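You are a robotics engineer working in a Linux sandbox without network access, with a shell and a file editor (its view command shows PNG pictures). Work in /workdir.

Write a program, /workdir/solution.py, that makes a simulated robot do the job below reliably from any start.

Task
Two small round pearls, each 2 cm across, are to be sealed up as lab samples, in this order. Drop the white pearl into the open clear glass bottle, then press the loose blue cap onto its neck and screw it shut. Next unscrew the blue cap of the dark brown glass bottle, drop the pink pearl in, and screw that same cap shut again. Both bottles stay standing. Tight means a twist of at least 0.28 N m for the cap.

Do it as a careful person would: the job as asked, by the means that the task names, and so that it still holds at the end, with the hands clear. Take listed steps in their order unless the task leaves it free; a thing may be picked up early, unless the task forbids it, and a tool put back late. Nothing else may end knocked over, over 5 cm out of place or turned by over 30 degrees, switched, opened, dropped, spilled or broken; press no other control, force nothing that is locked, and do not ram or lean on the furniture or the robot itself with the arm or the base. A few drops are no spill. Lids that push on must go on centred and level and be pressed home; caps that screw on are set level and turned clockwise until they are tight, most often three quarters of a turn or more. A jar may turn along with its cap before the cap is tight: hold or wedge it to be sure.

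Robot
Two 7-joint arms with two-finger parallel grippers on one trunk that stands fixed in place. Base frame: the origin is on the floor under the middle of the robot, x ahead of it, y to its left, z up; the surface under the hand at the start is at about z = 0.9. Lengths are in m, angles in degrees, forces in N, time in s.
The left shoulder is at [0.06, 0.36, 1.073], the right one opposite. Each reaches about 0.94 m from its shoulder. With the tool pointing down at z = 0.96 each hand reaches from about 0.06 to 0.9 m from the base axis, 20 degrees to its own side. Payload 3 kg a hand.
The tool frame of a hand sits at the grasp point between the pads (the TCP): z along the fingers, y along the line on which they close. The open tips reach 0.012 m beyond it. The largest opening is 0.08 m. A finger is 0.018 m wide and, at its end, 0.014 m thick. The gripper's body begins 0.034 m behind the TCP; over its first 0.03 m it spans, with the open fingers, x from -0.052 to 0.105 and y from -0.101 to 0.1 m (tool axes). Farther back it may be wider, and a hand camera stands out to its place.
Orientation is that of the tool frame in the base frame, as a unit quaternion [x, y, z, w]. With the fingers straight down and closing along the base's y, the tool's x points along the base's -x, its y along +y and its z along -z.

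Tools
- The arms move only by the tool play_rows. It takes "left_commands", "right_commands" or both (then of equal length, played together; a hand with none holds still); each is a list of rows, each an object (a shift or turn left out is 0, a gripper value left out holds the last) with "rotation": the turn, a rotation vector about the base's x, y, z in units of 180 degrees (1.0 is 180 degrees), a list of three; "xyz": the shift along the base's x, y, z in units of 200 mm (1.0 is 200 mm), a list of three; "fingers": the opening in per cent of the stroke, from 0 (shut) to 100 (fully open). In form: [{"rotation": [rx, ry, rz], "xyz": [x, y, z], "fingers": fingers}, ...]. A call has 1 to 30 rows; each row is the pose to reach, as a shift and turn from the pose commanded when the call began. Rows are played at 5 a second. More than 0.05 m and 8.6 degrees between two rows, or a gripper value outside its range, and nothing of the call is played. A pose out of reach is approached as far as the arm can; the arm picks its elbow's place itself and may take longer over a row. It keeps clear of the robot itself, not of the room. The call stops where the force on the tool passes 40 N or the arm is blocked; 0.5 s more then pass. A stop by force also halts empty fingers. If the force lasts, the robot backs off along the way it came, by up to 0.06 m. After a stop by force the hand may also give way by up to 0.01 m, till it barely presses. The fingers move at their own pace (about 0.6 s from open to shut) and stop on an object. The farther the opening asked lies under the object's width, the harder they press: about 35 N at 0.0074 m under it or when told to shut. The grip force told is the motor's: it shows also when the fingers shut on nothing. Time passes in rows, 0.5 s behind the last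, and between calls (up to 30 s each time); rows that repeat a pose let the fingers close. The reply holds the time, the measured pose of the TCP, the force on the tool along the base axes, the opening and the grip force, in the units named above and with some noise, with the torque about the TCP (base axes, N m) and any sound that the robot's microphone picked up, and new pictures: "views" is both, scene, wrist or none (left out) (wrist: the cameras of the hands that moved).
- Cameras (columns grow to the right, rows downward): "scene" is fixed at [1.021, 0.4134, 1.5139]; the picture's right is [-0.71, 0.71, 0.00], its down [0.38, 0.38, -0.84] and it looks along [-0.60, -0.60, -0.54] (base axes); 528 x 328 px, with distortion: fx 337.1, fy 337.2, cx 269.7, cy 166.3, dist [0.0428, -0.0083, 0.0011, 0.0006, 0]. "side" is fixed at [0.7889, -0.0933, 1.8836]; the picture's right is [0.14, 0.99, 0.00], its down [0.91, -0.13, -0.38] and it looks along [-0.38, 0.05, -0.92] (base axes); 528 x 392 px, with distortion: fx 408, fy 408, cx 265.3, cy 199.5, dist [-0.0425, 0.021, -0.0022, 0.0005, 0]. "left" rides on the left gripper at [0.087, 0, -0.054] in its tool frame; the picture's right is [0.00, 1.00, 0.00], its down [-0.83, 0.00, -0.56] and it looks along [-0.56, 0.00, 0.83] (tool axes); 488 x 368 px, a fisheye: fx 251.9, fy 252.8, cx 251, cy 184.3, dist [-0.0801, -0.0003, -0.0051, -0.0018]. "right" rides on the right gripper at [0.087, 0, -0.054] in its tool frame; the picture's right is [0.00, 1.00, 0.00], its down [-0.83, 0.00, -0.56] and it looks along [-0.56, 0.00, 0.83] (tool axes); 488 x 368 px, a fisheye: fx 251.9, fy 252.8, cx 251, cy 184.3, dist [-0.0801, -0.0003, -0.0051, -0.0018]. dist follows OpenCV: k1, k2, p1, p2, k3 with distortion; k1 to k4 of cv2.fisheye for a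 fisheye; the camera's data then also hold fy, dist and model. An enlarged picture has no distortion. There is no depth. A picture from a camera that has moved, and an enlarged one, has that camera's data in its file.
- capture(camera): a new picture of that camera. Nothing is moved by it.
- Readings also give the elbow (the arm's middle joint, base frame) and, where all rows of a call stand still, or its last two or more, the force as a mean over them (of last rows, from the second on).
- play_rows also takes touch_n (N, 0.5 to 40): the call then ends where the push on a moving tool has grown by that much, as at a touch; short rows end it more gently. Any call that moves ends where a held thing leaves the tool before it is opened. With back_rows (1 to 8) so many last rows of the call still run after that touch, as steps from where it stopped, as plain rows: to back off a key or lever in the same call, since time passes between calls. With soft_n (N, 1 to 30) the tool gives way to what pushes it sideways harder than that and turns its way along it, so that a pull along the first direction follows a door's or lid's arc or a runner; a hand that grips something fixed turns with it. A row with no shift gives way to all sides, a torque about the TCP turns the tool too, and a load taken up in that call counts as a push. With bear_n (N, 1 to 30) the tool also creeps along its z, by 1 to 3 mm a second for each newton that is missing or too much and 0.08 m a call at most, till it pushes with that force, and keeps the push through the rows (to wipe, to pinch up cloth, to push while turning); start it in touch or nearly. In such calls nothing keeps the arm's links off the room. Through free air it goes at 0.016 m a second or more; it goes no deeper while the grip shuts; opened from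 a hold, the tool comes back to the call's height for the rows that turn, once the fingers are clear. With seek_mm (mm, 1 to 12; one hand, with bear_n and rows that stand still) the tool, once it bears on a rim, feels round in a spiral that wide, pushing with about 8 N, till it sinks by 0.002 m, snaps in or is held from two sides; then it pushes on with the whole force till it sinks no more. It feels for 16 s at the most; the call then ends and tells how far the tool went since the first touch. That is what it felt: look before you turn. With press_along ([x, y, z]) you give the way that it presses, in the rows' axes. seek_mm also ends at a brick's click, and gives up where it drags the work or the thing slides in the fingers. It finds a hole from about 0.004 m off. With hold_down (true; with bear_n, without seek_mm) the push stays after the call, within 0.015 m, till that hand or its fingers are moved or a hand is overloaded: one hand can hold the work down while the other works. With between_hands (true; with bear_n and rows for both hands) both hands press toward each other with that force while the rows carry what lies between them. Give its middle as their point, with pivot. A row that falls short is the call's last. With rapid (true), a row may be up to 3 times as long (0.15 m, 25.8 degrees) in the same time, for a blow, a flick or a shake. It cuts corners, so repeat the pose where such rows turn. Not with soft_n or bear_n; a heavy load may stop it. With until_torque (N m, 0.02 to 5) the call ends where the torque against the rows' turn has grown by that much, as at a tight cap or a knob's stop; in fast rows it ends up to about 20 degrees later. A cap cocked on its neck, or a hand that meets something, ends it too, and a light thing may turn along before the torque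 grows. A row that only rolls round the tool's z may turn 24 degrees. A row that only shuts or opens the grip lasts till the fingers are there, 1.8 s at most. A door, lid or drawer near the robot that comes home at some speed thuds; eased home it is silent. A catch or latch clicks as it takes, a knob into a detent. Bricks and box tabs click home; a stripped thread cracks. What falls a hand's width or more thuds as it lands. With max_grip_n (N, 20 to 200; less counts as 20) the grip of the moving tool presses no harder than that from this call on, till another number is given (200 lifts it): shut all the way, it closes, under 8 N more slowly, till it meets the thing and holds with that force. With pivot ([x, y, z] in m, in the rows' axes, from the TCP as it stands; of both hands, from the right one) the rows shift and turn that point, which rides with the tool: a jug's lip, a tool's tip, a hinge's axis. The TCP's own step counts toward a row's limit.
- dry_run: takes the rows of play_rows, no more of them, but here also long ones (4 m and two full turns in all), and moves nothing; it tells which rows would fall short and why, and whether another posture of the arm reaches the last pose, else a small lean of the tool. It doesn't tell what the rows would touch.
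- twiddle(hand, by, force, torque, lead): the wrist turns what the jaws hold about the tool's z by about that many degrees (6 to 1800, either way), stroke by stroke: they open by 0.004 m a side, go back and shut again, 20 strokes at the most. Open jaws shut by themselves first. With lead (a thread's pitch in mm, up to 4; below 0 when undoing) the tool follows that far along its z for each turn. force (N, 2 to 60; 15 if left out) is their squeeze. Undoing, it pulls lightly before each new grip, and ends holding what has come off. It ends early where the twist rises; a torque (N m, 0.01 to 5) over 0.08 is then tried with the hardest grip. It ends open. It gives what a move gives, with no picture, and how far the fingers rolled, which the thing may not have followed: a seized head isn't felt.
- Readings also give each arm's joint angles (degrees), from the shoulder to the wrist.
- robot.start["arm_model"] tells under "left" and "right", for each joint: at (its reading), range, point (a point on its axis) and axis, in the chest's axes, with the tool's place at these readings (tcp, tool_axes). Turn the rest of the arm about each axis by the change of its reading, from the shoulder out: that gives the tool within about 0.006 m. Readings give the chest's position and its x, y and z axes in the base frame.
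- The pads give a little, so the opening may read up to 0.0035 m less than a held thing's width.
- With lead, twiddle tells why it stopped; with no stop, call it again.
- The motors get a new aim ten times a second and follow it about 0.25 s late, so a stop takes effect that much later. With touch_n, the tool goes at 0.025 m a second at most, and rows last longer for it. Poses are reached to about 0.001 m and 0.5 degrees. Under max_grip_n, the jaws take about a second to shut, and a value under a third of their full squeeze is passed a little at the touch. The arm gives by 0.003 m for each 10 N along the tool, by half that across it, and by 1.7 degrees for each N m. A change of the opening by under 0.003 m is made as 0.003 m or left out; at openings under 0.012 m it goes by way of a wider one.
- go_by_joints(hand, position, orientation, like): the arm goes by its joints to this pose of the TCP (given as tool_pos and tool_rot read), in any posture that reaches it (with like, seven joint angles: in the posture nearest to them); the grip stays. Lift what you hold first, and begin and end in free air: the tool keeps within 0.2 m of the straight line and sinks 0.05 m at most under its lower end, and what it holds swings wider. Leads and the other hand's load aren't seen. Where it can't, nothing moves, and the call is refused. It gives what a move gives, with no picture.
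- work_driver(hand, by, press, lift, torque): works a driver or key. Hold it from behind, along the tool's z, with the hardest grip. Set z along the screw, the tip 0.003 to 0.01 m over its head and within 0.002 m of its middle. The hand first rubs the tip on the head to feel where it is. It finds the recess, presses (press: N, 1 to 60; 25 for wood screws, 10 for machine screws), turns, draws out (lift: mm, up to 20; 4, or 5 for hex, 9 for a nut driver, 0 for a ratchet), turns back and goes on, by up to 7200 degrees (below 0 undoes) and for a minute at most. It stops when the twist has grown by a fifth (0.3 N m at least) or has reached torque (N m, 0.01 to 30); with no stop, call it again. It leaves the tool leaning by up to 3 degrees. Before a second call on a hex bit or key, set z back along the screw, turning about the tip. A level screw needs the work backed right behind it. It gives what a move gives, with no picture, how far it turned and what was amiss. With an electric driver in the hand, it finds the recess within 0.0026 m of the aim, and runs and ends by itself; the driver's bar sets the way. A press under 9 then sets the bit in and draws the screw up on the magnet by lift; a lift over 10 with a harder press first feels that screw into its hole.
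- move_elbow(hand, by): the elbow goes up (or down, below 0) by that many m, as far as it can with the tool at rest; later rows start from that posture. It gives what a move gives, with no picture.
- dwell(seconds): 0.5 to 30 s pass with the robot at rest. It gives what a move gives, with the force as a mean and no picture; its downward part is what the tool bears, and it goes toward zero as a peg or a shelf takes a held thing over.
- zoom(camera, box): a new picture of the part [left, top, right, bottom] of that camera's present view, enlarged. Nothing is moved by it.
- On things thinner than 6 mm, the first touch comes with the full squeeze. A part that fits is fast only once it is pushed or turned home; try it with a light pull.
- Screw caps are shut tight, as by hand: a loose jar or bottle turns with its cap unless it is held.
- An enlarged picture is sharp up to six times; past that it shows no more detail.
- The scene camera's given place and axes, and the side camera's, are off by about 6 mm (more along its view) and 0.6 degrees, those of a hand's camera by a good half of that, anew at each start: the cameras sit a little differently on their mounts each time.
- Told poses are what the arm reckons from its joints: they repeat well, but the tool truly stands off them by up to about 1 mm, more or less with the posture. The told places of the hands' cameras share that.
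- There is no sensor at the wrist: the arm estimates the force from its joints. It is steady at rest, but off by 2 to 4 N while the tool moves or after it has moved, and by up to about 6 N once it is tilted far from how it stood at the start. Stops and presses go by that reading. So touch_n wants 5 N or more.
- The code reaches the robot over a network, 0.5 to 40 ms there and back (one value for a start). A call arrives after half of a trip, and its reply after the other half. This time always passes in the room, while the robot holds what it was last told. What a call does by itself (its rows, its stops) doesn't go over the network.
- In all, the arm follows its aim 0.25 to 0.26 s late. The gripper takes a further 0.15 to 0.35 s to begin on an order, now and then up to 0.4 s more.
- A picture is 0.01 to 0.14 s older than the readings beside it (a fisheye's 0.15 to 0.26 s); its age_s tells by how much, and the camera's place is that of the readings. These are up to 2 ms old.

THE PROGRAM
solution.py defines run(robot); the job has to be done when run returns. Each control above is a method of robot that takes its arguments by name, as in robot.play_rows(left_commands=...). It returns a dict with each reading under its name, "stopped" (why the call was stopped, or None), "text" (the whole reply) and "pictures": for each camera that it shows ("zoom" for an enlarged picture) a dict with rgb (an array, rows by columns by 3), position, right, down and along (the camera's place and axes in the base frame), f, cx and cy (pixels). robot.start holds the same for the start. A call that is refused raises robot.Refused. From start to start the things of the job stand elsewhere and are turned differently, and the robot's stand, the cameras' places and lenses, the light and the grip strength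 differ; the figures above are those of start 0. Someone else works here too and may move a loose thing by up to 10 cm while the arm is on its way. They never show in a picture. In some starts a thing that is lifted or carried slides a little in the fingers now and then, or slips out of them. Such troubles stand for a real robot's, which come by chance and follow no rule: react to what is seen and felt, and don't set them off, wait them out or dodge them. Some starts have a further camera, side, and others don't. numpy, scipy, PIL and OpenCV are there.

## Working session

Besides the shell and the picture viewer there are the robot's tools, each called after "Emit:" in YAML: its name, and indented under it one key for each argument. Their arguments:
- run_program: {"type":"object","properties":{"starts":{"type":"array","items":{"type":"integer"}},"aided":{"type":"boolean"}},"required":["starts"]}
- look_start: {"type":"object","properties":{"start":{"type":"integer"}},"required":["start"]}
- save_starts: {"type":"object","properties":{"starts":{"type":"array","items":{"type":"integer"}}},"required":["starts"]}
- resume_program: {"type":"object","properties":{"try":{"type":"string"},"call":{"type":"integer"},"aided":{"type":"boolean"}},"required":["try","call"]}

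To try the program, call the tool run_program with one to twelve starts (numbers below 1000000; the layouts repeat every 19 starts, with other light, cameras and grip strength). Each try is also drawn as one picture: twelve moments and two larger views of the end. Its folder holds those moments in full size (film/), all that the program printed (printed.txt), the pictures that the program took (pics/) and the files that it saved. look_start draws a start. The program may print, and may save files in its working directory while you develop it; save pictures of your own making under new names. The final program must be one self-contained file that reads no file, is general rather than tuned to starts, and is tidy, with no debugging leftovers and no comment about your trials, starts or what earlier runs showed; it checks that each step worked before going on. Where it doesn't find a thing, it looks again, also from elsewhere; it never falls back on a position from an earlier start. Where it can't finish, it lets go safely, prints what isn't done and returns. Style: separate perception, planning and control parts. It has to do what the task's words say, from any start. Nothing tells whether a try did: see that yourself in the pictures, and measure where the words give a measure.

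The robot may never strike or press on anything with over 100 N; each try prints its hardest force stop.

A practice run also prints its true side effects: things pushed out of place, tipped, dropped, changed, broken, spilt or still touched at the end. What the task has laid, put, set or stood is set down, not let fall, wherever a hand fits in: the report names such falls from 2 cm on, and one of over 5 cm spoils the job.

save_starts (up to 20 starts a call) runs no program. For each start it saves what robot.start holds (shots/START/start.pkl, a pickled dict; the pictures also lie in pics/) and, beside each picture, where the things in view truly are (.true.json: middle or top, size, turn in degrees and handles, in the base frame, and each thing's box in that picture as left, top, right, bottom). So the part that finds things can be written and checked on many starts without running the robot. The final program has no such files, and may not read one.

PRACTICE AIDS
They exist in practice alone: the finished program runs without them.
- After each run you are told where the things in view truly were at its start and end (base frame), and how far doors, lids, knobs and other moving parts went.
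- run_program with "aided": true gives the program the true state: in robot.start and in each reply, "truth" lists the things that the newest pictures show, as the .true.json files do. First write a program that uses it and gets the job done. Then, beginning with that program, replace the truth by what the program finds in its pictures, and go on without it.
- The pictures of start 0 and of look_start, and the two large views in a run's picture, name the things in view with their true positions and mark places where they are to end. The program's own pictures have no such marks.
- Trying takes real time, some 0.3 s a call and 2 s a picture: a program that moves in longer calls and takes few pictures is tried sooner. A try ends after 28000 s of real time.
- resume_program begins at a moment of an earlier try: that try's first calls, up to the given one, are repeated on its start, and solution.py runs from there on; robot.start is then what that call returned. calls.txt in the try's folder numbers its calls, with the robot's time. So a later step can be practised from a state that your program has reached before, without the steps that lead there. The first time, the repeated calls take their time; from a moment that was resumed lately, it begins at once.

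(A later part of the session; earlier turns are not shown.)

```bash
cd /workdir; cat src/d_control.py; cat dev/tail.py
```

```text
# ------------------------------------------------------------------------------------------------- control

GENTLE_GRIP, FIRM_GRIP, FULL_GRIP = 20, 30, 200


class Hand:
    """One arm's gripper and camera."""

    def __init__(self, robot, side, readings):
        self.robot, self.side, self.readings = robot, side, readings
        self.arm = Arm(robot.start, side)
        self.mount = np.zeros(6)
        self.load = None  # the loose thing that it carries
        self.grasp = None  # how that sits between the fingers, if it is a cap
        self.way_out = []  # places that lead back to free air, the last one first
        self._steady = False
        self._lens = robot.start["pictures"][side]
        self._lens_axes = {axis: self._lens[axis] @ self.rot for axis in ("right", "down", "along")}
        self.camera = (self._lens["position"] - self.pos) @ self.rot  # in the tool frame

    def _reading(self, name):
        return np.array(self.readings[f"{self.side}_{name}"], float)

    pos = property(lambda self: self._reading("tool_pos"))
    rot = property(lambda self: Rotation.from_quat(self._reading("tool_rot")).as_matrix())
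    joints = property(lambda self: self._reading("joint angles"))
    width = property(lambda self: float(self._reading("width")))
    torque = property(lambda self: self._reading("ft_torque") @ UP)

    def is_at(self, posture):
        pos, rot = self.arm.tool(posture)
        return (np.linalg.norm(self.pos - pos) < 0.005 and np.abs(self.rot - rot).max() < 0.03
                and np.abs(self.joints - posture).max() < 20)

    def _call(self, control, may_stop=False, **arguments):
        """Make a call and keep its readings. Tells whether it was stopped, which is a mishap unless expected."""
        try:
            reply = control(**arguments)
        except self.robot.Refused as refusal:
            raise Mishap(f"the {self.side} arm refused a move: {refusal}") from refusal
        self.readings.update(reply)
        self._steady = False
        if self.load is not None and self.width < self.load.width - 0.008:
            lost, self.load = self.load, None
            raise Mishap(f"the {lost.name} slipped out of the {self.side} hand")
        if reply["stopped"] and not may_stop:
            raise Mishap(f"the {self.side} hand was stopped: {reply['stopped']}")
        return bool(reply["stopped"])

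    def _play(self, rows, **options):
        return self._call(self.robot.play_rows, **{f"{self.side}_commands": rows}, **options)

    def step(self, shift=(0, 0, 0), spin=(0, 0, 0), pace=(0.03, 8), **options):
        """Shift, and turn by a rotation vector, at most at this pace (m and degrees) a row."""
        shift, spin = np.array(shift, float), np.array(spin, float)
        count = int(np.clip(np.ceil(max(np.linalg.norm(shift) / pace[0], np.linalg.norm(spin) / pace[1])), 1, 30))
        return self._play([{"xyz": (shift * k / count / 0.2).tolist(), "rotation": (spin * k / count / 180).tolist()}
                           for k in range(1, count + 1)], **options)

    def move(self, pos, rot=None, **options):
        spin = np.zeros(3) if rot is None else Rotation.from_matrix(rot @ self.rot.T).as_rotvec(degrees=True)
        return self.step(pos - self.pos, spin, **options)

    def screw(self, angle, **options):
        """Turn counter-clockwise, as seen from above, and follow a cap's thread."""
        return self.step(THREAD_PITCH * angle / 360 * UP, angle * UP, **options)

    def settle(self, pos, rot=None, within=0.0012):
        """Correct the small error that a move leaves."""
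        for _ in range(4):
            if np.linalg.norm(pos - self.pos) < within:
                return
            self.move(pos, rot)
        if np.linalg.norm(pos - self.pos) > within + 0.002:
            raise Mishap(f"the {self.side} hand did not reach its place")

    def advance(self, pos, rot, guarded=False, within=0.0015):
        """Go on along an approach and keep the way back. A guarded move is slow and stops at a touch."""
        self.way_out.append(self.pos)
        self.move(pos, rot, **({"pace": (0.005, 4), "touch_n": 10} if guarded else {}))
        self.settle(pos, rot, within)

    def back_out(self):
        while self.way_out:
            self.move(self.way_out[-1], pace=(0.02, 8))
            self.way_out.pop()

    def travel(self, postures):
        for q in postures:
            pos, rot = self.arm.tool(q)
            self._call(self.robot.go_by_joints, hand=self.side, position=pos[0].tolist(),
                       orientation=Rotation.from_matrix(rot[0]).as_quat().tolist(), like=q.tolist())

    def open(self, width):
        self.load = None
        if abs(self.width - width) > 0.002:
            self._play([{"fingers": 100 * width / FULLY_OPEN}] * 2)

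    def grip(self, width, force):
        """Shut the fingers, which must meet something of this width."""
        self._play([{"fingers": 0}] * 3, max_grip_n=force)
        if not -0.005 < self.width - width < 0.0035:
            raise Mishap(f"the {self.side} hand shut to {self.width:.4f} m, not on a thing {width:.4f} m wide")

    def press(self, force, **options):
        """Creep along the fingers until they push with this force."""
        self._play([{"xyz": [0, 0, 0]}] * 12, may_stop=True, bear_n=force, **options)

    def pause(self):
        """Wait till the readings are steady and the camera has caught up with the last move."""
        if not self._steady:
            self._call(self.robot.dwell, seconds=0.5)
        self._steady = True

    def wide_view(self):
        self.pause()
        return View(self.robot.capture(camera=self.side)["pictures"][self.side], self.mount)

    def close_view(self, point, radius):
        """An enlarged view of the ball round a point."""
        self.pause()
        lens = {**self._lens, **{name: self.rot @ axis for name, axis in self._lens_axes.items()},
                "position": self.pos + self.rot @ self.camera}
        view = View(lens, self.mount)
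        size = np.array(view.rgb.shape[1::-1])
        half = np.clip(np.arcsin(min(radius / np.linalg.norm(point - view.origin), 1)) * lens["f"], 40, 150)
        middle = np.clip(view.project(point), half, size - half)
        box = np.r_[middle - half, middle + half].astype(int).tolist()
        return View(self.robot.zoom(camera=self.side, box=box)["pictures"]["zoom"], self.mount)


# development logging
import pickle as _pk, time as _tm, traceback as _tb
_LOG = open("log.txt", "w")
_ST = {"n": 0, "truth": [], "t": 0, "looks": [], "seen": []}
_NAMES = {id(WHITE_PEARL): "white", id(PINK_PEARL): "pink", id(LOOSE_CAP): "cap", id(CAPPED_BOTTLE): "capped", id(OPEN_BOTTLE): "mouth"}
def _log(*a):
    print("[%d %.0fs]" % (_ST["n"], _ST["t"]), *a, file=_LOG, flush=True)
def _true(place, names):
    c = [t for t in _ST["truth"] if "centre" in t and t["name"] in names]
    return min(c, key=lambda t: apart(t["centre"], place), default=None)
def _near(pos):
    return [(t["name"][:3], t["centre"], t["yaw"], t["tilt"]) for t in (_true(pos, [n]) for n in ("cap", "lab bottle")) if t and apart(t["centre"], pos) < 0.1]
class _Spy:
    def __init__(s, robot):
        s._r = robot; s.start = robot.start; s.Refused = robot.Refused
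        for c in SIDES:
            if c not in s.start["pictures"]: s.start["pictures"][c] = robot.capture(camera=c)["pictures"][c]
    def __getattr__(s, name):
        def call(**kw):
            try:
                r = getattr(s._r, name)(**kw)
            except s.Refused as e:
                _log("REFUSED", name, e); raise
            _ST["n"] += 1; _ST["t"] = r.get("time_s", _ST["t"])
            if "truth" in r: _ST["truth"] = r["truth"]
            for t in r.get("truth", []):
                if "centre" in t and t["name"] in ("cap", "lab bottle", "coin pearl"): _ST["seen"].append((_ST["n"], t["name"], t["centre"], t["tilt"], t["yaw"]))
            if name in ("play_rows", "go_by_joints"):
                h = kw.get("hand") or ("left" if "left_commands" in kw else "right")
                R = Rotation.from_quat(r[h + "_tool_rot"]).as_matrix()
                opt = {k: v for k, v in kw.items() if k not in ("hand", "position", "orientation", "like", "left_commands", "right_commands")}
                held = [t for t in r.get("truth", []) if "centre" in t and t["name"] in ("cap", "coin pearl") and np.linalg.norm(np.subtract(t["centre"], r[h + "_tool_pos"])) < 0.03 and r[h + "_grasp_force"] > 5]
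                _log(name[:2], h[0], r[h + "_tool_pos"], "yaw %.1f" % np.degrees(np.arctan2(-R[0, 1], R[1, 1])), "F", r[h + "_wrist_force"], "Tz", r["left_ft_torque"][2], r["right_ft_torque"][2], "w", r[h + "_width"], "g", r[h + "_grasp_force"],
                     *["in %s t%d y%d" % ((1000 * np.subtract(t["centre"], r[h + "_tool_pos"]) @ R).round().astype(int), t["tilt"], t["yaw"]) for t in held],
                     ("q %s" % np.round(r[h + "_joint angles"]).astype(int).tolist()) if "like" in kw else "", ("OFF %s" % np.round(kw["like"]).astype(int).tolist()) if "like" in kw and np.abs(np.subtract(kw["like"], r[h + "_joint angles"])).max() > 15 else "",
                     opt or "", r.get("heard") or "", ("STOP " + r["stopped"][:150]) if r["stopped"] else "", {k: v for k, v in r.items() if "short" in k or "seek" in k or "sank" in k} or "")
            return r
        return call
def _wrap(cls, name, show=None):
    f = getattr(cls, name)
    def g(self, *a, **k):
        _log(">>", name, *[x.name if isinstance(x, Thing) else x.side for x in a if isinstance(x, (Thing, Hand))])
        r = f(self, *a, **k)
        if show: _log("<<", name, show(self, r, *a))
        return r
    setattr(cls, name, g)
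for _n in ("survey", "search", "pick", "put_down", "drop", "hold", "close", "seat", "uncap", "let_go", "carry", "peek", "take_off", "stand_up", "has_moved"):
    _wrap(Job, _n)
_wrap(Job, "calibrate", lambda s, r, h: "%s %s" % ((h.mount[:3] * 1000).round(1), np.degrees(h.mount[3:]).round(2)))
_wrap(Job, "tighten", lambda s, r, *a: "%s %s" % (r, _near(a[0].pos)))
_wrap(Job, "regrip", lambda s, r, *a: "idle %.2f %s" % (r, _near(a[0].pos)))
def _after_approach(s, r, hand, thing, *a):
    if hand.load in (s.white, s.pink):
        v = hand.close_view(hand.pos, 0.03)
        _ST["looks"].append(dict(call=_ST["n"], picture=v.picture, origin=v.origin, axes=v.axes, look="held_" + _NAMES[id(hand.load.look)], expected=hand.pos, rot=hand.rot, found=None, truth=_true(hand.pos, ["coin pearl"])))
    return "cost %.1f az %.0f tilt %.0f" % (r.cost, np.degrees(np.arctan2(-r.rot[0, 1], r.rot[1, 1])), np.degrees(np.arcsin(np.clip(r.rot[2, 0], -1, 1))))
_wrap(Job, "approach", _after_approach)
_measure = measure
def measure(view, look, expected, within):
    c = _measure(view, look, expected, within)
    n = _NAMES.get(id(look), "?")
    t = _true(expected, {"white": ["coin pearl"], "pink": ["coin pearl"], "mouth": ["lab bottle"]}.get(n, ["cap"]))
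    if t and apart(t["centre"], expected) > 0.12: t = None
    _ST["looks"].append(dict(call=_ST["n"], picture=view.picture, origin=view.origin, axes=view.axes, look=n, expected=expected, within=within, found=c and c.centre, truth=t))
    _log("see", n, "exp", np.round(expected[:2], 4), "range %.2f" % np.linalg.norm(view.origin - expected), "NONE" if c is None else "%s dz %.1f sh %.2f" % (c.place.round(4), 1000 * c.rise, c.share), "axis %s" % look.axis(c, UP).round(2) if c and n == "cap" else "",
         "" if t is None else "true %s tilt %s" % (t["centre"], t["tilt"]), "" if t is None or c is None else "ERR %s" % (1000 * (c.place - t["centre"][:2])).round(1))
    return c
_grasp = Job.check_grasp
def _check_grasp(self, hand):
    close = hand.close_view
    views = []
    hand.close_view = lambda *a: views.append(close(*a)) or views[-1]
    r = _grasp(self, hand)
    del hand.close_view
    t = _true(hand.pos, ["cap"]); v = views[0]
    _ST["looks"].append(dict(call=_ST["n"], picture=v.picture, origin=v.origin, axes=v.axes, look="inhand", expected=hand.pos, rot=hand.rot, found=r or None, truth=t))
    _log("inhand", r, (1000 * hand.grasp.centre).round(1), "tilt %.1f" % hand.grasp.tilt, "" if t is None else "true %s tilt %s" % ((1000 * (t["centre"] - hand.pos) @ hand.rot).round(1), t["tilt"]))
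    return r
Job.check_grasp = _check_grasp
_inside = lies_inside
def lies_inside(view, look, place):
    r = _inside(view, look, place)
    _ST["looks"].append(dict(call=_ST["n"], picture=view.picture, origin=view.origin, axes=view.axes, look="inside_" + _NAMES[id(look)], expected=place, found=r, truth=_true(place, ["coin pearl"])))
    _log("inside", r, _ST["looks"][-1]["truth"] and _ST["looks"][-1]["truth"]["centre"])
    return r
_print = print
def _main(robot):
    Job(robot).run()
def run(robot):
    def both(*a, **k):
        _print(*a, **k)
        if "file" not in k: _log("PRINT", *a)
    globals()["print"] = both
    t0 = _tm.time()
    try:
        _main(_Spy(robot))
    except Exception:
        both(_tb.format_exc())
    for l in _ST["looks"]:
        l["picture"] = {k: v for k, v in l["picture"].items()}
        l["picture"]["rgb"] = cv2.imencode(".png", l["picture"]["rgb"])[1]
    _pk.dump(_ST, open("looks.pkl", "wb"))
    _print("calls", _ST["n"], "robot time", _ST["t"], "real %.0f" % (_tm.time() - t0))
```

```bash
cd /workdir; cat src/e_job.py
```

```text
# ------------------------------------------------------------------------------------------------- the job

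ATTEMPTS = 6
TIGHT_TWIST = 0.45  # as the arms read it; less their error, that is still above the 0.28 N m asked for
AMPLE_TWIST = 0.7
CARRY_LIFT = 0.005


class Job:
    def __init__(self, robot):
        readings = dict(robot.start)
        self.hands = [Hand(robot, side, readings) for side in SIDES]
        self.arms = [hand.arm for hand in self.hands]
        self.clear = Thing("clear bottle", OPEN_BOTTLE, 2 * BOTTLE_RADIUS, dark_glass=False)
        self.brown = Thing("brown bottle", CAPPED_BOTTLE, 2 * BOTTLE_RADIUS, dark_glass=True)
        self.cap = Thing("cap", LOOSE_CAP, 2 * CAP_RADIUS)  # whichever cap is off its bottle
        self.white = Thing("white pearl", WHITE_PEARL, 2 * PEARL_RADIUS)
        self.pink = Thing("pink pearl", PINK_PEARL, 2 * PEARL_RADIUS)
        uncharted = np.zeros(WORK_AREA.xy.shape[:2])
        self.table = Table([self.clear, self.brown, self.cap, self.white, self.pink], uncharted, uncharted)
        self.holder = None  # the hand that holds a bottle

    def steps(self):
        return [("find the things and check the hand cameras", self.prepare),
                ("drop the white pearl into the clear bottle", lambda: self.drop(self.white, self.clear)),
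                ("screw the loose cap onto the clear bottle", lambda: self.close(self.clear)),
                ("unscrew the brown bottle's cap", lambda: self.uncap(self.brown)),
                ("drop the pink pearl into the brown bottle", lambda: self.drop(self.pink, self.brown)),
                ("screw the brown bottle shut again", lambda: self.close(self.brown))]

    def run(self):
        self.let_go()
        steps = self.steps()
        for k, (what, step) in enumerate(steps):
            if not self.attempt(what, step):
                print("Not done: " + "; ".join(what for what, _ in steps[k:]) + ".")
                return
        print("Both pearls are sealed in their bottles.")

    def attempt(self, what, step):
        for _ in range(ATTEMPTS):
            try:
                step()
                return True
            except Mishap as mishap:
                print(f"Trying to {what}: {mishap}.")
            finally:
                self.let_go()
        return False

    def let_go(self):
        """Put down what is carried, release what is held and park both arms."""
        for hand in sorted(self.hands, key=lambda h: h is self.holder):
            for _ in range(3):
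                try:
                    self.withdraw(hand)
                    break
                except Mishap as mishap:
                    print(f"While letting go: {mishap}.")

    def withdraw(self, hand):
        if hand.load is not None:
            hand.back_out()
            self.put_down(hand)
        if hand is self.holder:
            hand.open(FULLY_OPEN)
            self.holder = None
        elif hand.way_out:
            hand.open(min(max(hand.width + 0.012, 0.04), FULLY_OPEN))
        hand.back_out()
        hand.open(FULLY_OPEN)
        self.travel(hand, hand.arm.rest)

    # Keeping track of the things

    def survey(self, *needed):
        """Look over the table from the parked hands. Needed things that don't show from there are searched for."""
        views = {hand.wide_view(): hand for hand in self.hands}
        missing = [thing for thing in self.table.things if thing.on_table and not self.spot(thing, views)]
        self.table.chart(*map_table(views))
        for thing in needed:
            if thing in missing:
                self.locate(thing)

    def locate(self, thing):
        if not self.search(thing):
            raise Mishap(f"the {thing.name} is nowhere to be seen")

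    def search(self, thing):
        """Look for a thing from where the hands are, and then from other places. Tells whether it was found."""
        free = [hand for hand in self.hands if hand is not self.holder]
        if self.spot(thing, {hand.wide_view(): hand for hand in free}):
            return True
        for lookout, hand in product(LOOKOUTS, free):
            if hand.load is None and (way := self.best_way(hand, [lookout_way(hand.arm, *lookout)])):
                self.travel(hand, way.postures[0])
                found = self.spot(thing, {hand.wide_view(): hand})
                self.travel(hand, hand.arm.rest)
                if found:
                    return True
        return False

    def spot(self, thing, views):
        """Check the likely places of a thing in enlarged views, and note where it is. Tells whether it was found."""
        looks = sorted((OPEN_BOTTLE, CAPPED_BOTTLE), key=lambda look: look is not thing.look)
        for look in looks if thing.is_bottle else [thing.look]:
            likely = likely_places(list(views), look)
            if thing.place is not None:
                likely.sort(key=lambda candidate: apart(candidate[0], thing.place) > 0.02)
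            for place, clearest in likely:
                if self.table.is_taken(place, but=thing):
                    continue
                for view in clearest:
                    if thing.is_bottle and is_dark_glass(view, place) != thing.dark_glass:
                        continue
                    if seen := self.sight(views[view], look, place):
                        thing.note(seen)
                        return True
        return False

    def sight(self, hand, look, place):
        """A sighting of a thing near this place, in an enlarged view of this hand; None if it isn't there."""
        expected = at_height(place, look.height)
        return measure(hand.close_view(expected, look.size + 0.025), look, expected, 0.02)

    def confirm(self, hand, thing):
        """Whether a hand sees the thing about where it was; its exact place is noted."""
        if seen := self.sight(hand, thing.look, thing.place):
            thing.note(seen)
        return seen is not None

    def has_moved(self, hand, thing):
        """Whether a hand, from afar, sees the thing at another place than the one noted."""
        now = replace(thing)
        thing.place, noted = None, thing.place
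        found = self.spot(now, {hand.wide_view(): hand})
        thing.place = noted
        return found and not now.lies_like(thing)

    def check_grasp(self, hand):
        """Measure how the carried cap sits between the fingers. Tells whether it could be seen well enough."""
        expected = hand.pos + hand.rot @ hand.grasp.centre
        view = hand.close_view(expected, LOOSE_CAP.size + 0.012)
        rot = hand.rot @ turn((0, 1, 0), -hand.grasp.tilt)
        if seen := fit_outline(view, LOOSE_CAP, expected, rot, hinge=hand.rot[:, 1]):
            hand.grasp = Grasp((seen.centre - hand.pos) @ hand.rot, -seen.rot[:, 2] @ hand.rot)
        return seen is not None

    # Getting there

    def partner(self, hand):
        return self.hands[1 - self.hands.index(hand)]

    def hand_of(self, way):
        return self.hands[self.arms.index(way.arm)]

    def room(self, hand, but=None):
        other = self.partner(hand)
        return self.table.room(other.arm, other.joints, but)

    def best_way(self, hand, ways, thing=None):
        return next(iter(cheapest(ways, self.room(hand, but=thing))), None)

    def fetching_hand(self, thing, bottle=None):
        """The hand that best gets at a thing; if possible one that can also bring it over this bottle."""
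        def effort(hand):
            pick = self.best_way(hand, pick_ways(hand.arm, thing), thing)
            drop = bottle and self.best_way(hand, drop_ways(hand.arm, bottle.place), bottle)
            return pick is None, drop is None, sum(way.cost for way in (pick, drop) if way)
        return min(self.hands, key=effort)

    def travel(self, hand, posture):
        if hand.is_at(posture):
            return
        postures = route(hand.arm, self.room(hand), hand.joints, posture, FULLY_OPEN)
        if postures is None:
            raise Mishap(f"no free path was found for the {hand.side} arm")
        hand.travel(postures)

    def approach(self, hand, thing, plan, way=None):
        """Take a hand to the second stop of a planned way, looking at the thing from both stops.

        If the thing doesn't lie as it did, it is sought and the way planned anew. Gives the way, moved onto the thing.
        """
        for _ in range(3):
            way, planned = way or plan(), replace(thing)
            if way is None:
                raise Mishap(f"the {hand.side} hand has no free way to the {thing.name}")
            if hand.load is None:
                hand.open(way.opening)
            self.travel(hand, way.postures[0])
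            found = self.confirm(hand, thing)
            if found and thing.lies_like(planned):
                hand.advance(way.shifted(thing.place - planned.place).stops[1], way.rot)
                view_is_blocked = hand.load is self.cap
                found = view_is_blocked or self.confirm(hand, thing)
                if found and thing.lies_like(planned):
                    return way.shifted(thing.place - planned.place)
            hand.back_out()
            if not found:
                self.locate(thing)
            way = None
        raise Mishap(f"the {thing.name} is not where it was seen")

    def reach_top(self, hand, bottle):
        return self.approach(hand, bottle, lambda: self.best_way(
            hand, twist_ways(hand.arm, bottle.place, self.holder.rot), bottle))

    # Handling the things

    def calibrate(self, hand):
        """Find how the hand's camera sits on its mount, by looking at the nearer bottle's top from several poses."""
        bottle = min((self.clear, self.brown), key=lambda b: apart(b.place, hand.arm.shoulder))
        way = self.approach(hand, bottle, lambda: self.best_way(hand, calibration_ways(hand.arm, bottle.place)))
        sightings = []
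        for stop, swings in ((1, -1), (2, 0), (2, 2), (1, 0)):
            hand.step(way.stops[stop] - hand.pos, swings * way.swing * UP)
            sightings.append(self.sight(hand, bottle.look, bottle.place))
            if sightings[-1] is None:
                raise Mishap(f"the {bottle.name} is not where it was seen")
        mount = calibrate(sightings)
        if mount is None:
            raise Mishap(f"the {hand.side} camera's views of the {bottle.name} disagree")
        hand.mount = mount
        hand.way_out.clear()
        self.withdraw(hand)

    def pick(self, hand, thing):
        way = self.approach(hand, thing, lambda: self.best_way(hand, pick_ways(hand.arm, thing), thing))
        hand.advance(way.stops[-1], way.rot, guarded=True, within=0.001)
        hand.grip(thing.width, GENTLE_GRIP)
        hand.load, hand.grasp, thing.place = thing, Grasp(CAP_IN_HAND, thing.axis @ hand.rot), None
        hand.back_out()

    def put_down(self, hand):
        """Set the hand's load on a free spot."""
        thing = hand.load
        if thing is self.cap and thing.is_upright:
            self.check_grasp(hand)
        spots = spots_for(self.table, hand.arm, thing, hand.pos)
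        if thing is self.cap and self.holder is None:
            bottle = self.clear if self.clear.look is OPEN_BOTTLE else self.brown
            spots = chain(handy_spots(spots, self.table, self.arms, bottle, thing), spots)
        for spot in spots:
            if way := self.best_way(hand, put_ways(hand.arm, thing, spot, hand.grasp)):
                break
        else:
            raise Mishap(f"no free spot was found for the {thing.name}")
        self.travel(hand, way.postures[0])
        hand.advance(way.stops[1], way.rot)
        hand.advance(way.stops[-1] + 0.012 * UP, way.rot, guarded=True)
        hand.step(-0.016 * UP, pace=(0.0015, 4), touch_n=7, may_stop=True)
        hand.open(way.opening)
        thing.place = spot
        if thing is self.cap:
            thing.axis = hand.rot @ hand.grasp.axis
        hand.back_out()

    def shift(self, hand, cap):
        """Take the loose cap up and put it down where it is handy, turned toward upright if it has fallen over."""
        self.pick(hand, cap)
        self.withdraw(hand)
        self.survey(cap)

    def stand_up(self, cap):
        for _ in range(4):
            if cap.is_upright:
                return
            self.shift(self.fetching_hand(cap), cap)
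        raise Mishap("the cap does not come to lie with its top up")

    def make_room(self, bottle):
        """Move the loose cap if that is enough to let a bottle be held and worked, or else the bottle itself."""
        cap = self.cap
        for hand in self.hands:
            if cap.on_table and self.best_way(hand, pick_ways(hand.arm, cap), cap):
                spots = handy_spots(spots_for(self.table, hand.arm, cap, cap.place), self.table, self.arms, bottle, cap)
                if next(spots, None) is not None:
                    return self.shift(hand, cap)
        if way := plan_carry(self.table, self.arms, bottle, cap):
            return self.carry(bottle, way)
        if not cap.on_table:
            raise Mishap(f"there is no room to hold the {bottle.name}")
        return self.shift(self.fetching_hand(cap), cap)

    def carry(self, bottle, way):
        """Move a bottle a short way, barely off the table."""
        hand = self.hand_of(way)
        way = self.approach(hand, bottle, lambda: None, way)
        top, spot = way.stops[-2:]
        hand.advance(top, way.rot, guarded=True, within=0.001)
        hand.grip(2 * (CAP_RADIUS if bottle.look is CAPPED_BOTTLE else MOUTH_RADII[1]), FIRM_GRIP)
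        try:
            hand.move(top + CARRY_LIFT * UP, way.rot, pace=(0.002, 4))
            hand.move(spot + CARRY_LIFT * UP, way.rot, pace=(0.005, 4), touch_n=12)
        finally:
            bottle.place = hand.pos[:2]
            hand.way_out = [at_height(hand.pos, OVER_BOTTLES)]
            hand.move(at_height(hand.pos, top[2] - 0.001), pace=(0.001, 4), touch_n=7, may_stop=True)
        self.withdraw(hand)
        self.survey(bottle)

    def hold(self, bottle):
        """Take a bottle round its body with one hand. Gives the other hand, which can then work its cap."""
        for _ in range(3):
            if way := best_hold(self.table, self.arms, bottle):
                break
            self.make_room(bottle)
        else:
            raise Mishap(f"there is no room to hold the {bottle.name}")
        hand = self.hand_of(way)
        worker = self.partner(hand)
        way = self.approach(hand, bottle, lambda: plan_hold(self.table, hand.arm, worker.arm, bottle), way)
        self.holder = hand
        hand.advance(way.stops[2], way.rot, guarded=True)
        if self.has_moved(worker, bottle):
            raise Mishap(f"the {bottle.name} is not where it was seen")
        hand.advance(way.stops[3], way.rot, guarded=True, within=0.001)
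        hand.grip(bottle.width, FULL_GRIP)
        return worker

    def seat(self, hand, way, bottle):
        """Press the carried cap onto the held bottle's neck, and let go of it there."""
        if not self.check_grasp(hand) or abs(hand.grasp.tilt) > 10:
            raise Mishap("the cap sits askew between the fingers")
        rot = way.rot @ turn((0, 1, 0), hand.grasp.tilt)
        on_rim = at_height(bottle.place, BOTTLE_TOP + CAP_HEIGHT / 2) - rot @ hand.grasp.centre
        hand.advance(on_rim + 0.006 * UP, rot, within=0.0006)
        for options in ({}, {"seek_mm": 5}):
            hand.press(12, **options)
            if hand.pos[2] < on_rim[2] - 0.009:
                hand.open(way.opening)
                self.cap.on_table, bottle.look = False, CAPPED_BOTTLE
                hand.settle(way.stops[-1], way.rot)
                return
        raise Mishap("the cap does not go down over the neck")

    def regrip(self, hand, way, side, force=FIRM_GRIP):
        """Take a new grip on the cap, with the hand turned to one side. Gives the twist that is read without load."""
        hand.open(way.opening)
        rot = turn(UP, side * HALF_STROKE) @ way.rot
        hand.move(way.stops[-1], rot)
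        hand.settle(way.stops[-1], rot)
        idle = self.twist(hand)
        hand.grip(2 * CAP_RADIUS, force)
        if abs(self.holder.width - 2 * BOTTLE_RADIUS) > 0.005:
            raise Mishap("the bottle has shifted in the holding hand")
        return idle

    def twist(self, hand):
        """The clockwise twist on the cap, as the mean of what the two hands feel."""
        return (hand.torque - self.holder.torque) / 2

    def tighten(self, hand, way):
        """Run the cap down in strokes until it resists, then draw it up in small steps. Tells whether it got tight."""
        for _ in range(12):
            self.regrip(hand, way, 1)
            if not hand.screw(-2 * HALF_STROKE, pace=(0.01, 4), until_torque=0.35, may_stop=True):
                continue
            idle = self.regrip(hand, way, 1)
            for _ in range(2 * HALF_STROKE // 3):
                hand.screw(-3)
                if self.twist(hand) - idle > AMPLE_TWIST:
                    break
            if self.twist(hand) - idle > TIGHT_TWIST:
                return True
        return False

    def take_off(self, hand, way, bottle):
        """Unscrew the held bottle's cap and put it on the table."""
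        for strokes in (8, 3, 5):
            for force in [FULL_GRIP] + [FIRM_GRIP] * (strokes - 1):
                self.regrip(hand, way, -1, force)
                hand.screw(2 * HALF_STROKE, pace=(0.01, 6))
            still_on = hand.step(0.022 * UP, pace=(0.002, 8), touch_n=9, may_stop=True)
            if not still_on:
                break
            hand.move(way.stops[-1])
        else:
            raise Mishap("the cap does not come off")
        hand.load, hand.grasp = self.cap, Grasp(CAP_IN_HAND, UP @ hand.rot)
        self.cap.on_table, self.cap.place, self.cap.axis, bottle.look = True, None, UP, OPEN_BOTTLE
        hand.back_out()
        if not self.confirm(hand, bottle):
            raise Mishap(f"the {bottle.name} does not look open")
        self.put_down(hand)

    def peek(self, hand, pearl, bottle):
        """Whether the pearl is seen through the bottle's mouth."""
        way = self.best_way(hand, peek_ways(hand.arm, bottle.place, hand.camera))
        if way is None:
            return False
        self.travel(hand, way.postures[0])
        return lies_inside(hand.close_view(bottle.centre, bottle.look.size), pearl.look, bottle.place)

    # The steps

    def prepare(self):
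        self.survey(*self.table.things)
        for hand in self.hands:
            if not hand.mount.any():
                self.calibrate(hand)

    def drop(self, pearl, bottle):
        self.survey(bottle)
        if pearl.place is None and not self.search(pearl):
            nearer = min(self.hands, key=lambda h: apart(bottle.place, h.arm.shoulder))
            if not self.peek(nearer, pearl, bottle):
                raise Mishap(f"the {pearl.name} is nowhere to be seen")
        else:
            hand = self.fetching_hand(pearl, bottle)
            self.pick(hand, pearl)
            way = self.approach(hand, bottle, lambda: self.best_way(hand, drop_ways(hand.arm, bottle.place), bottle))
            hand.advance(way.stops[-1], way.rot, guarded=True)
            hand.open(way.opening)
            hand.back_out()
            if not self.peek(hand, pearl, bottle) and self.search(pearl):
                raise Mishap(f"the {pearl.name} fell beside the {bottle.name}")
        pearl.on_table = False

    def close(self, bottle):
        self.survey(bottle)
        self.cap.on_table = bottle.look is OPEN_BOTTLE
        if self.cap.on_table:
            if self.cap.place is None:
                self.locate(self.cap)
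            self.stand_up(self.cap)
        hand = self.hold(bottle)
        if self.cap.on_table:
            self.pick(hand, self.cap)
            if not self.cap.is_upright:
                raise Mishap("the cap does not lie with its top up")
        way = self.reach_top(hand, bottle)
        if self.cap.on_table:
            self.seat(hand, way, bottle)
        else:
            hand.advance(way.stops[-1], way.rot, guarded=True)
        tight = self.tighten(hand, way)
        hand.open(way.opening)
        hand.back_out()
        seen = self.sight(hand, CAPPED_BOTTLE, bottle.place)
        if seen is None:
            raise Mishap(f"the {bottle.name} does not look shut")
        if not tight or seen.rise > 0.003:
            hand.advance(way.stops[-1], way.rot, guarded=True)
            self.take_off(hand, way, bottle)
            raise Mishap("the cap did not run home on its thread")

    def uncap(self, bottle):
        self.survey(bottle)
        if bottle.look is CAPPED_BOTTLE:
            self.cap.on_table = False
            hand = self.hold(bottle)
            way = self.reach_top(hand, bottle)
            hand.advance(way.stops[-1], way.rot, guarded=True)
            self.take_off(hand, way, bottle)
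        self.cap.on_table = True


def run(robot):
    Job(robot).run()
```

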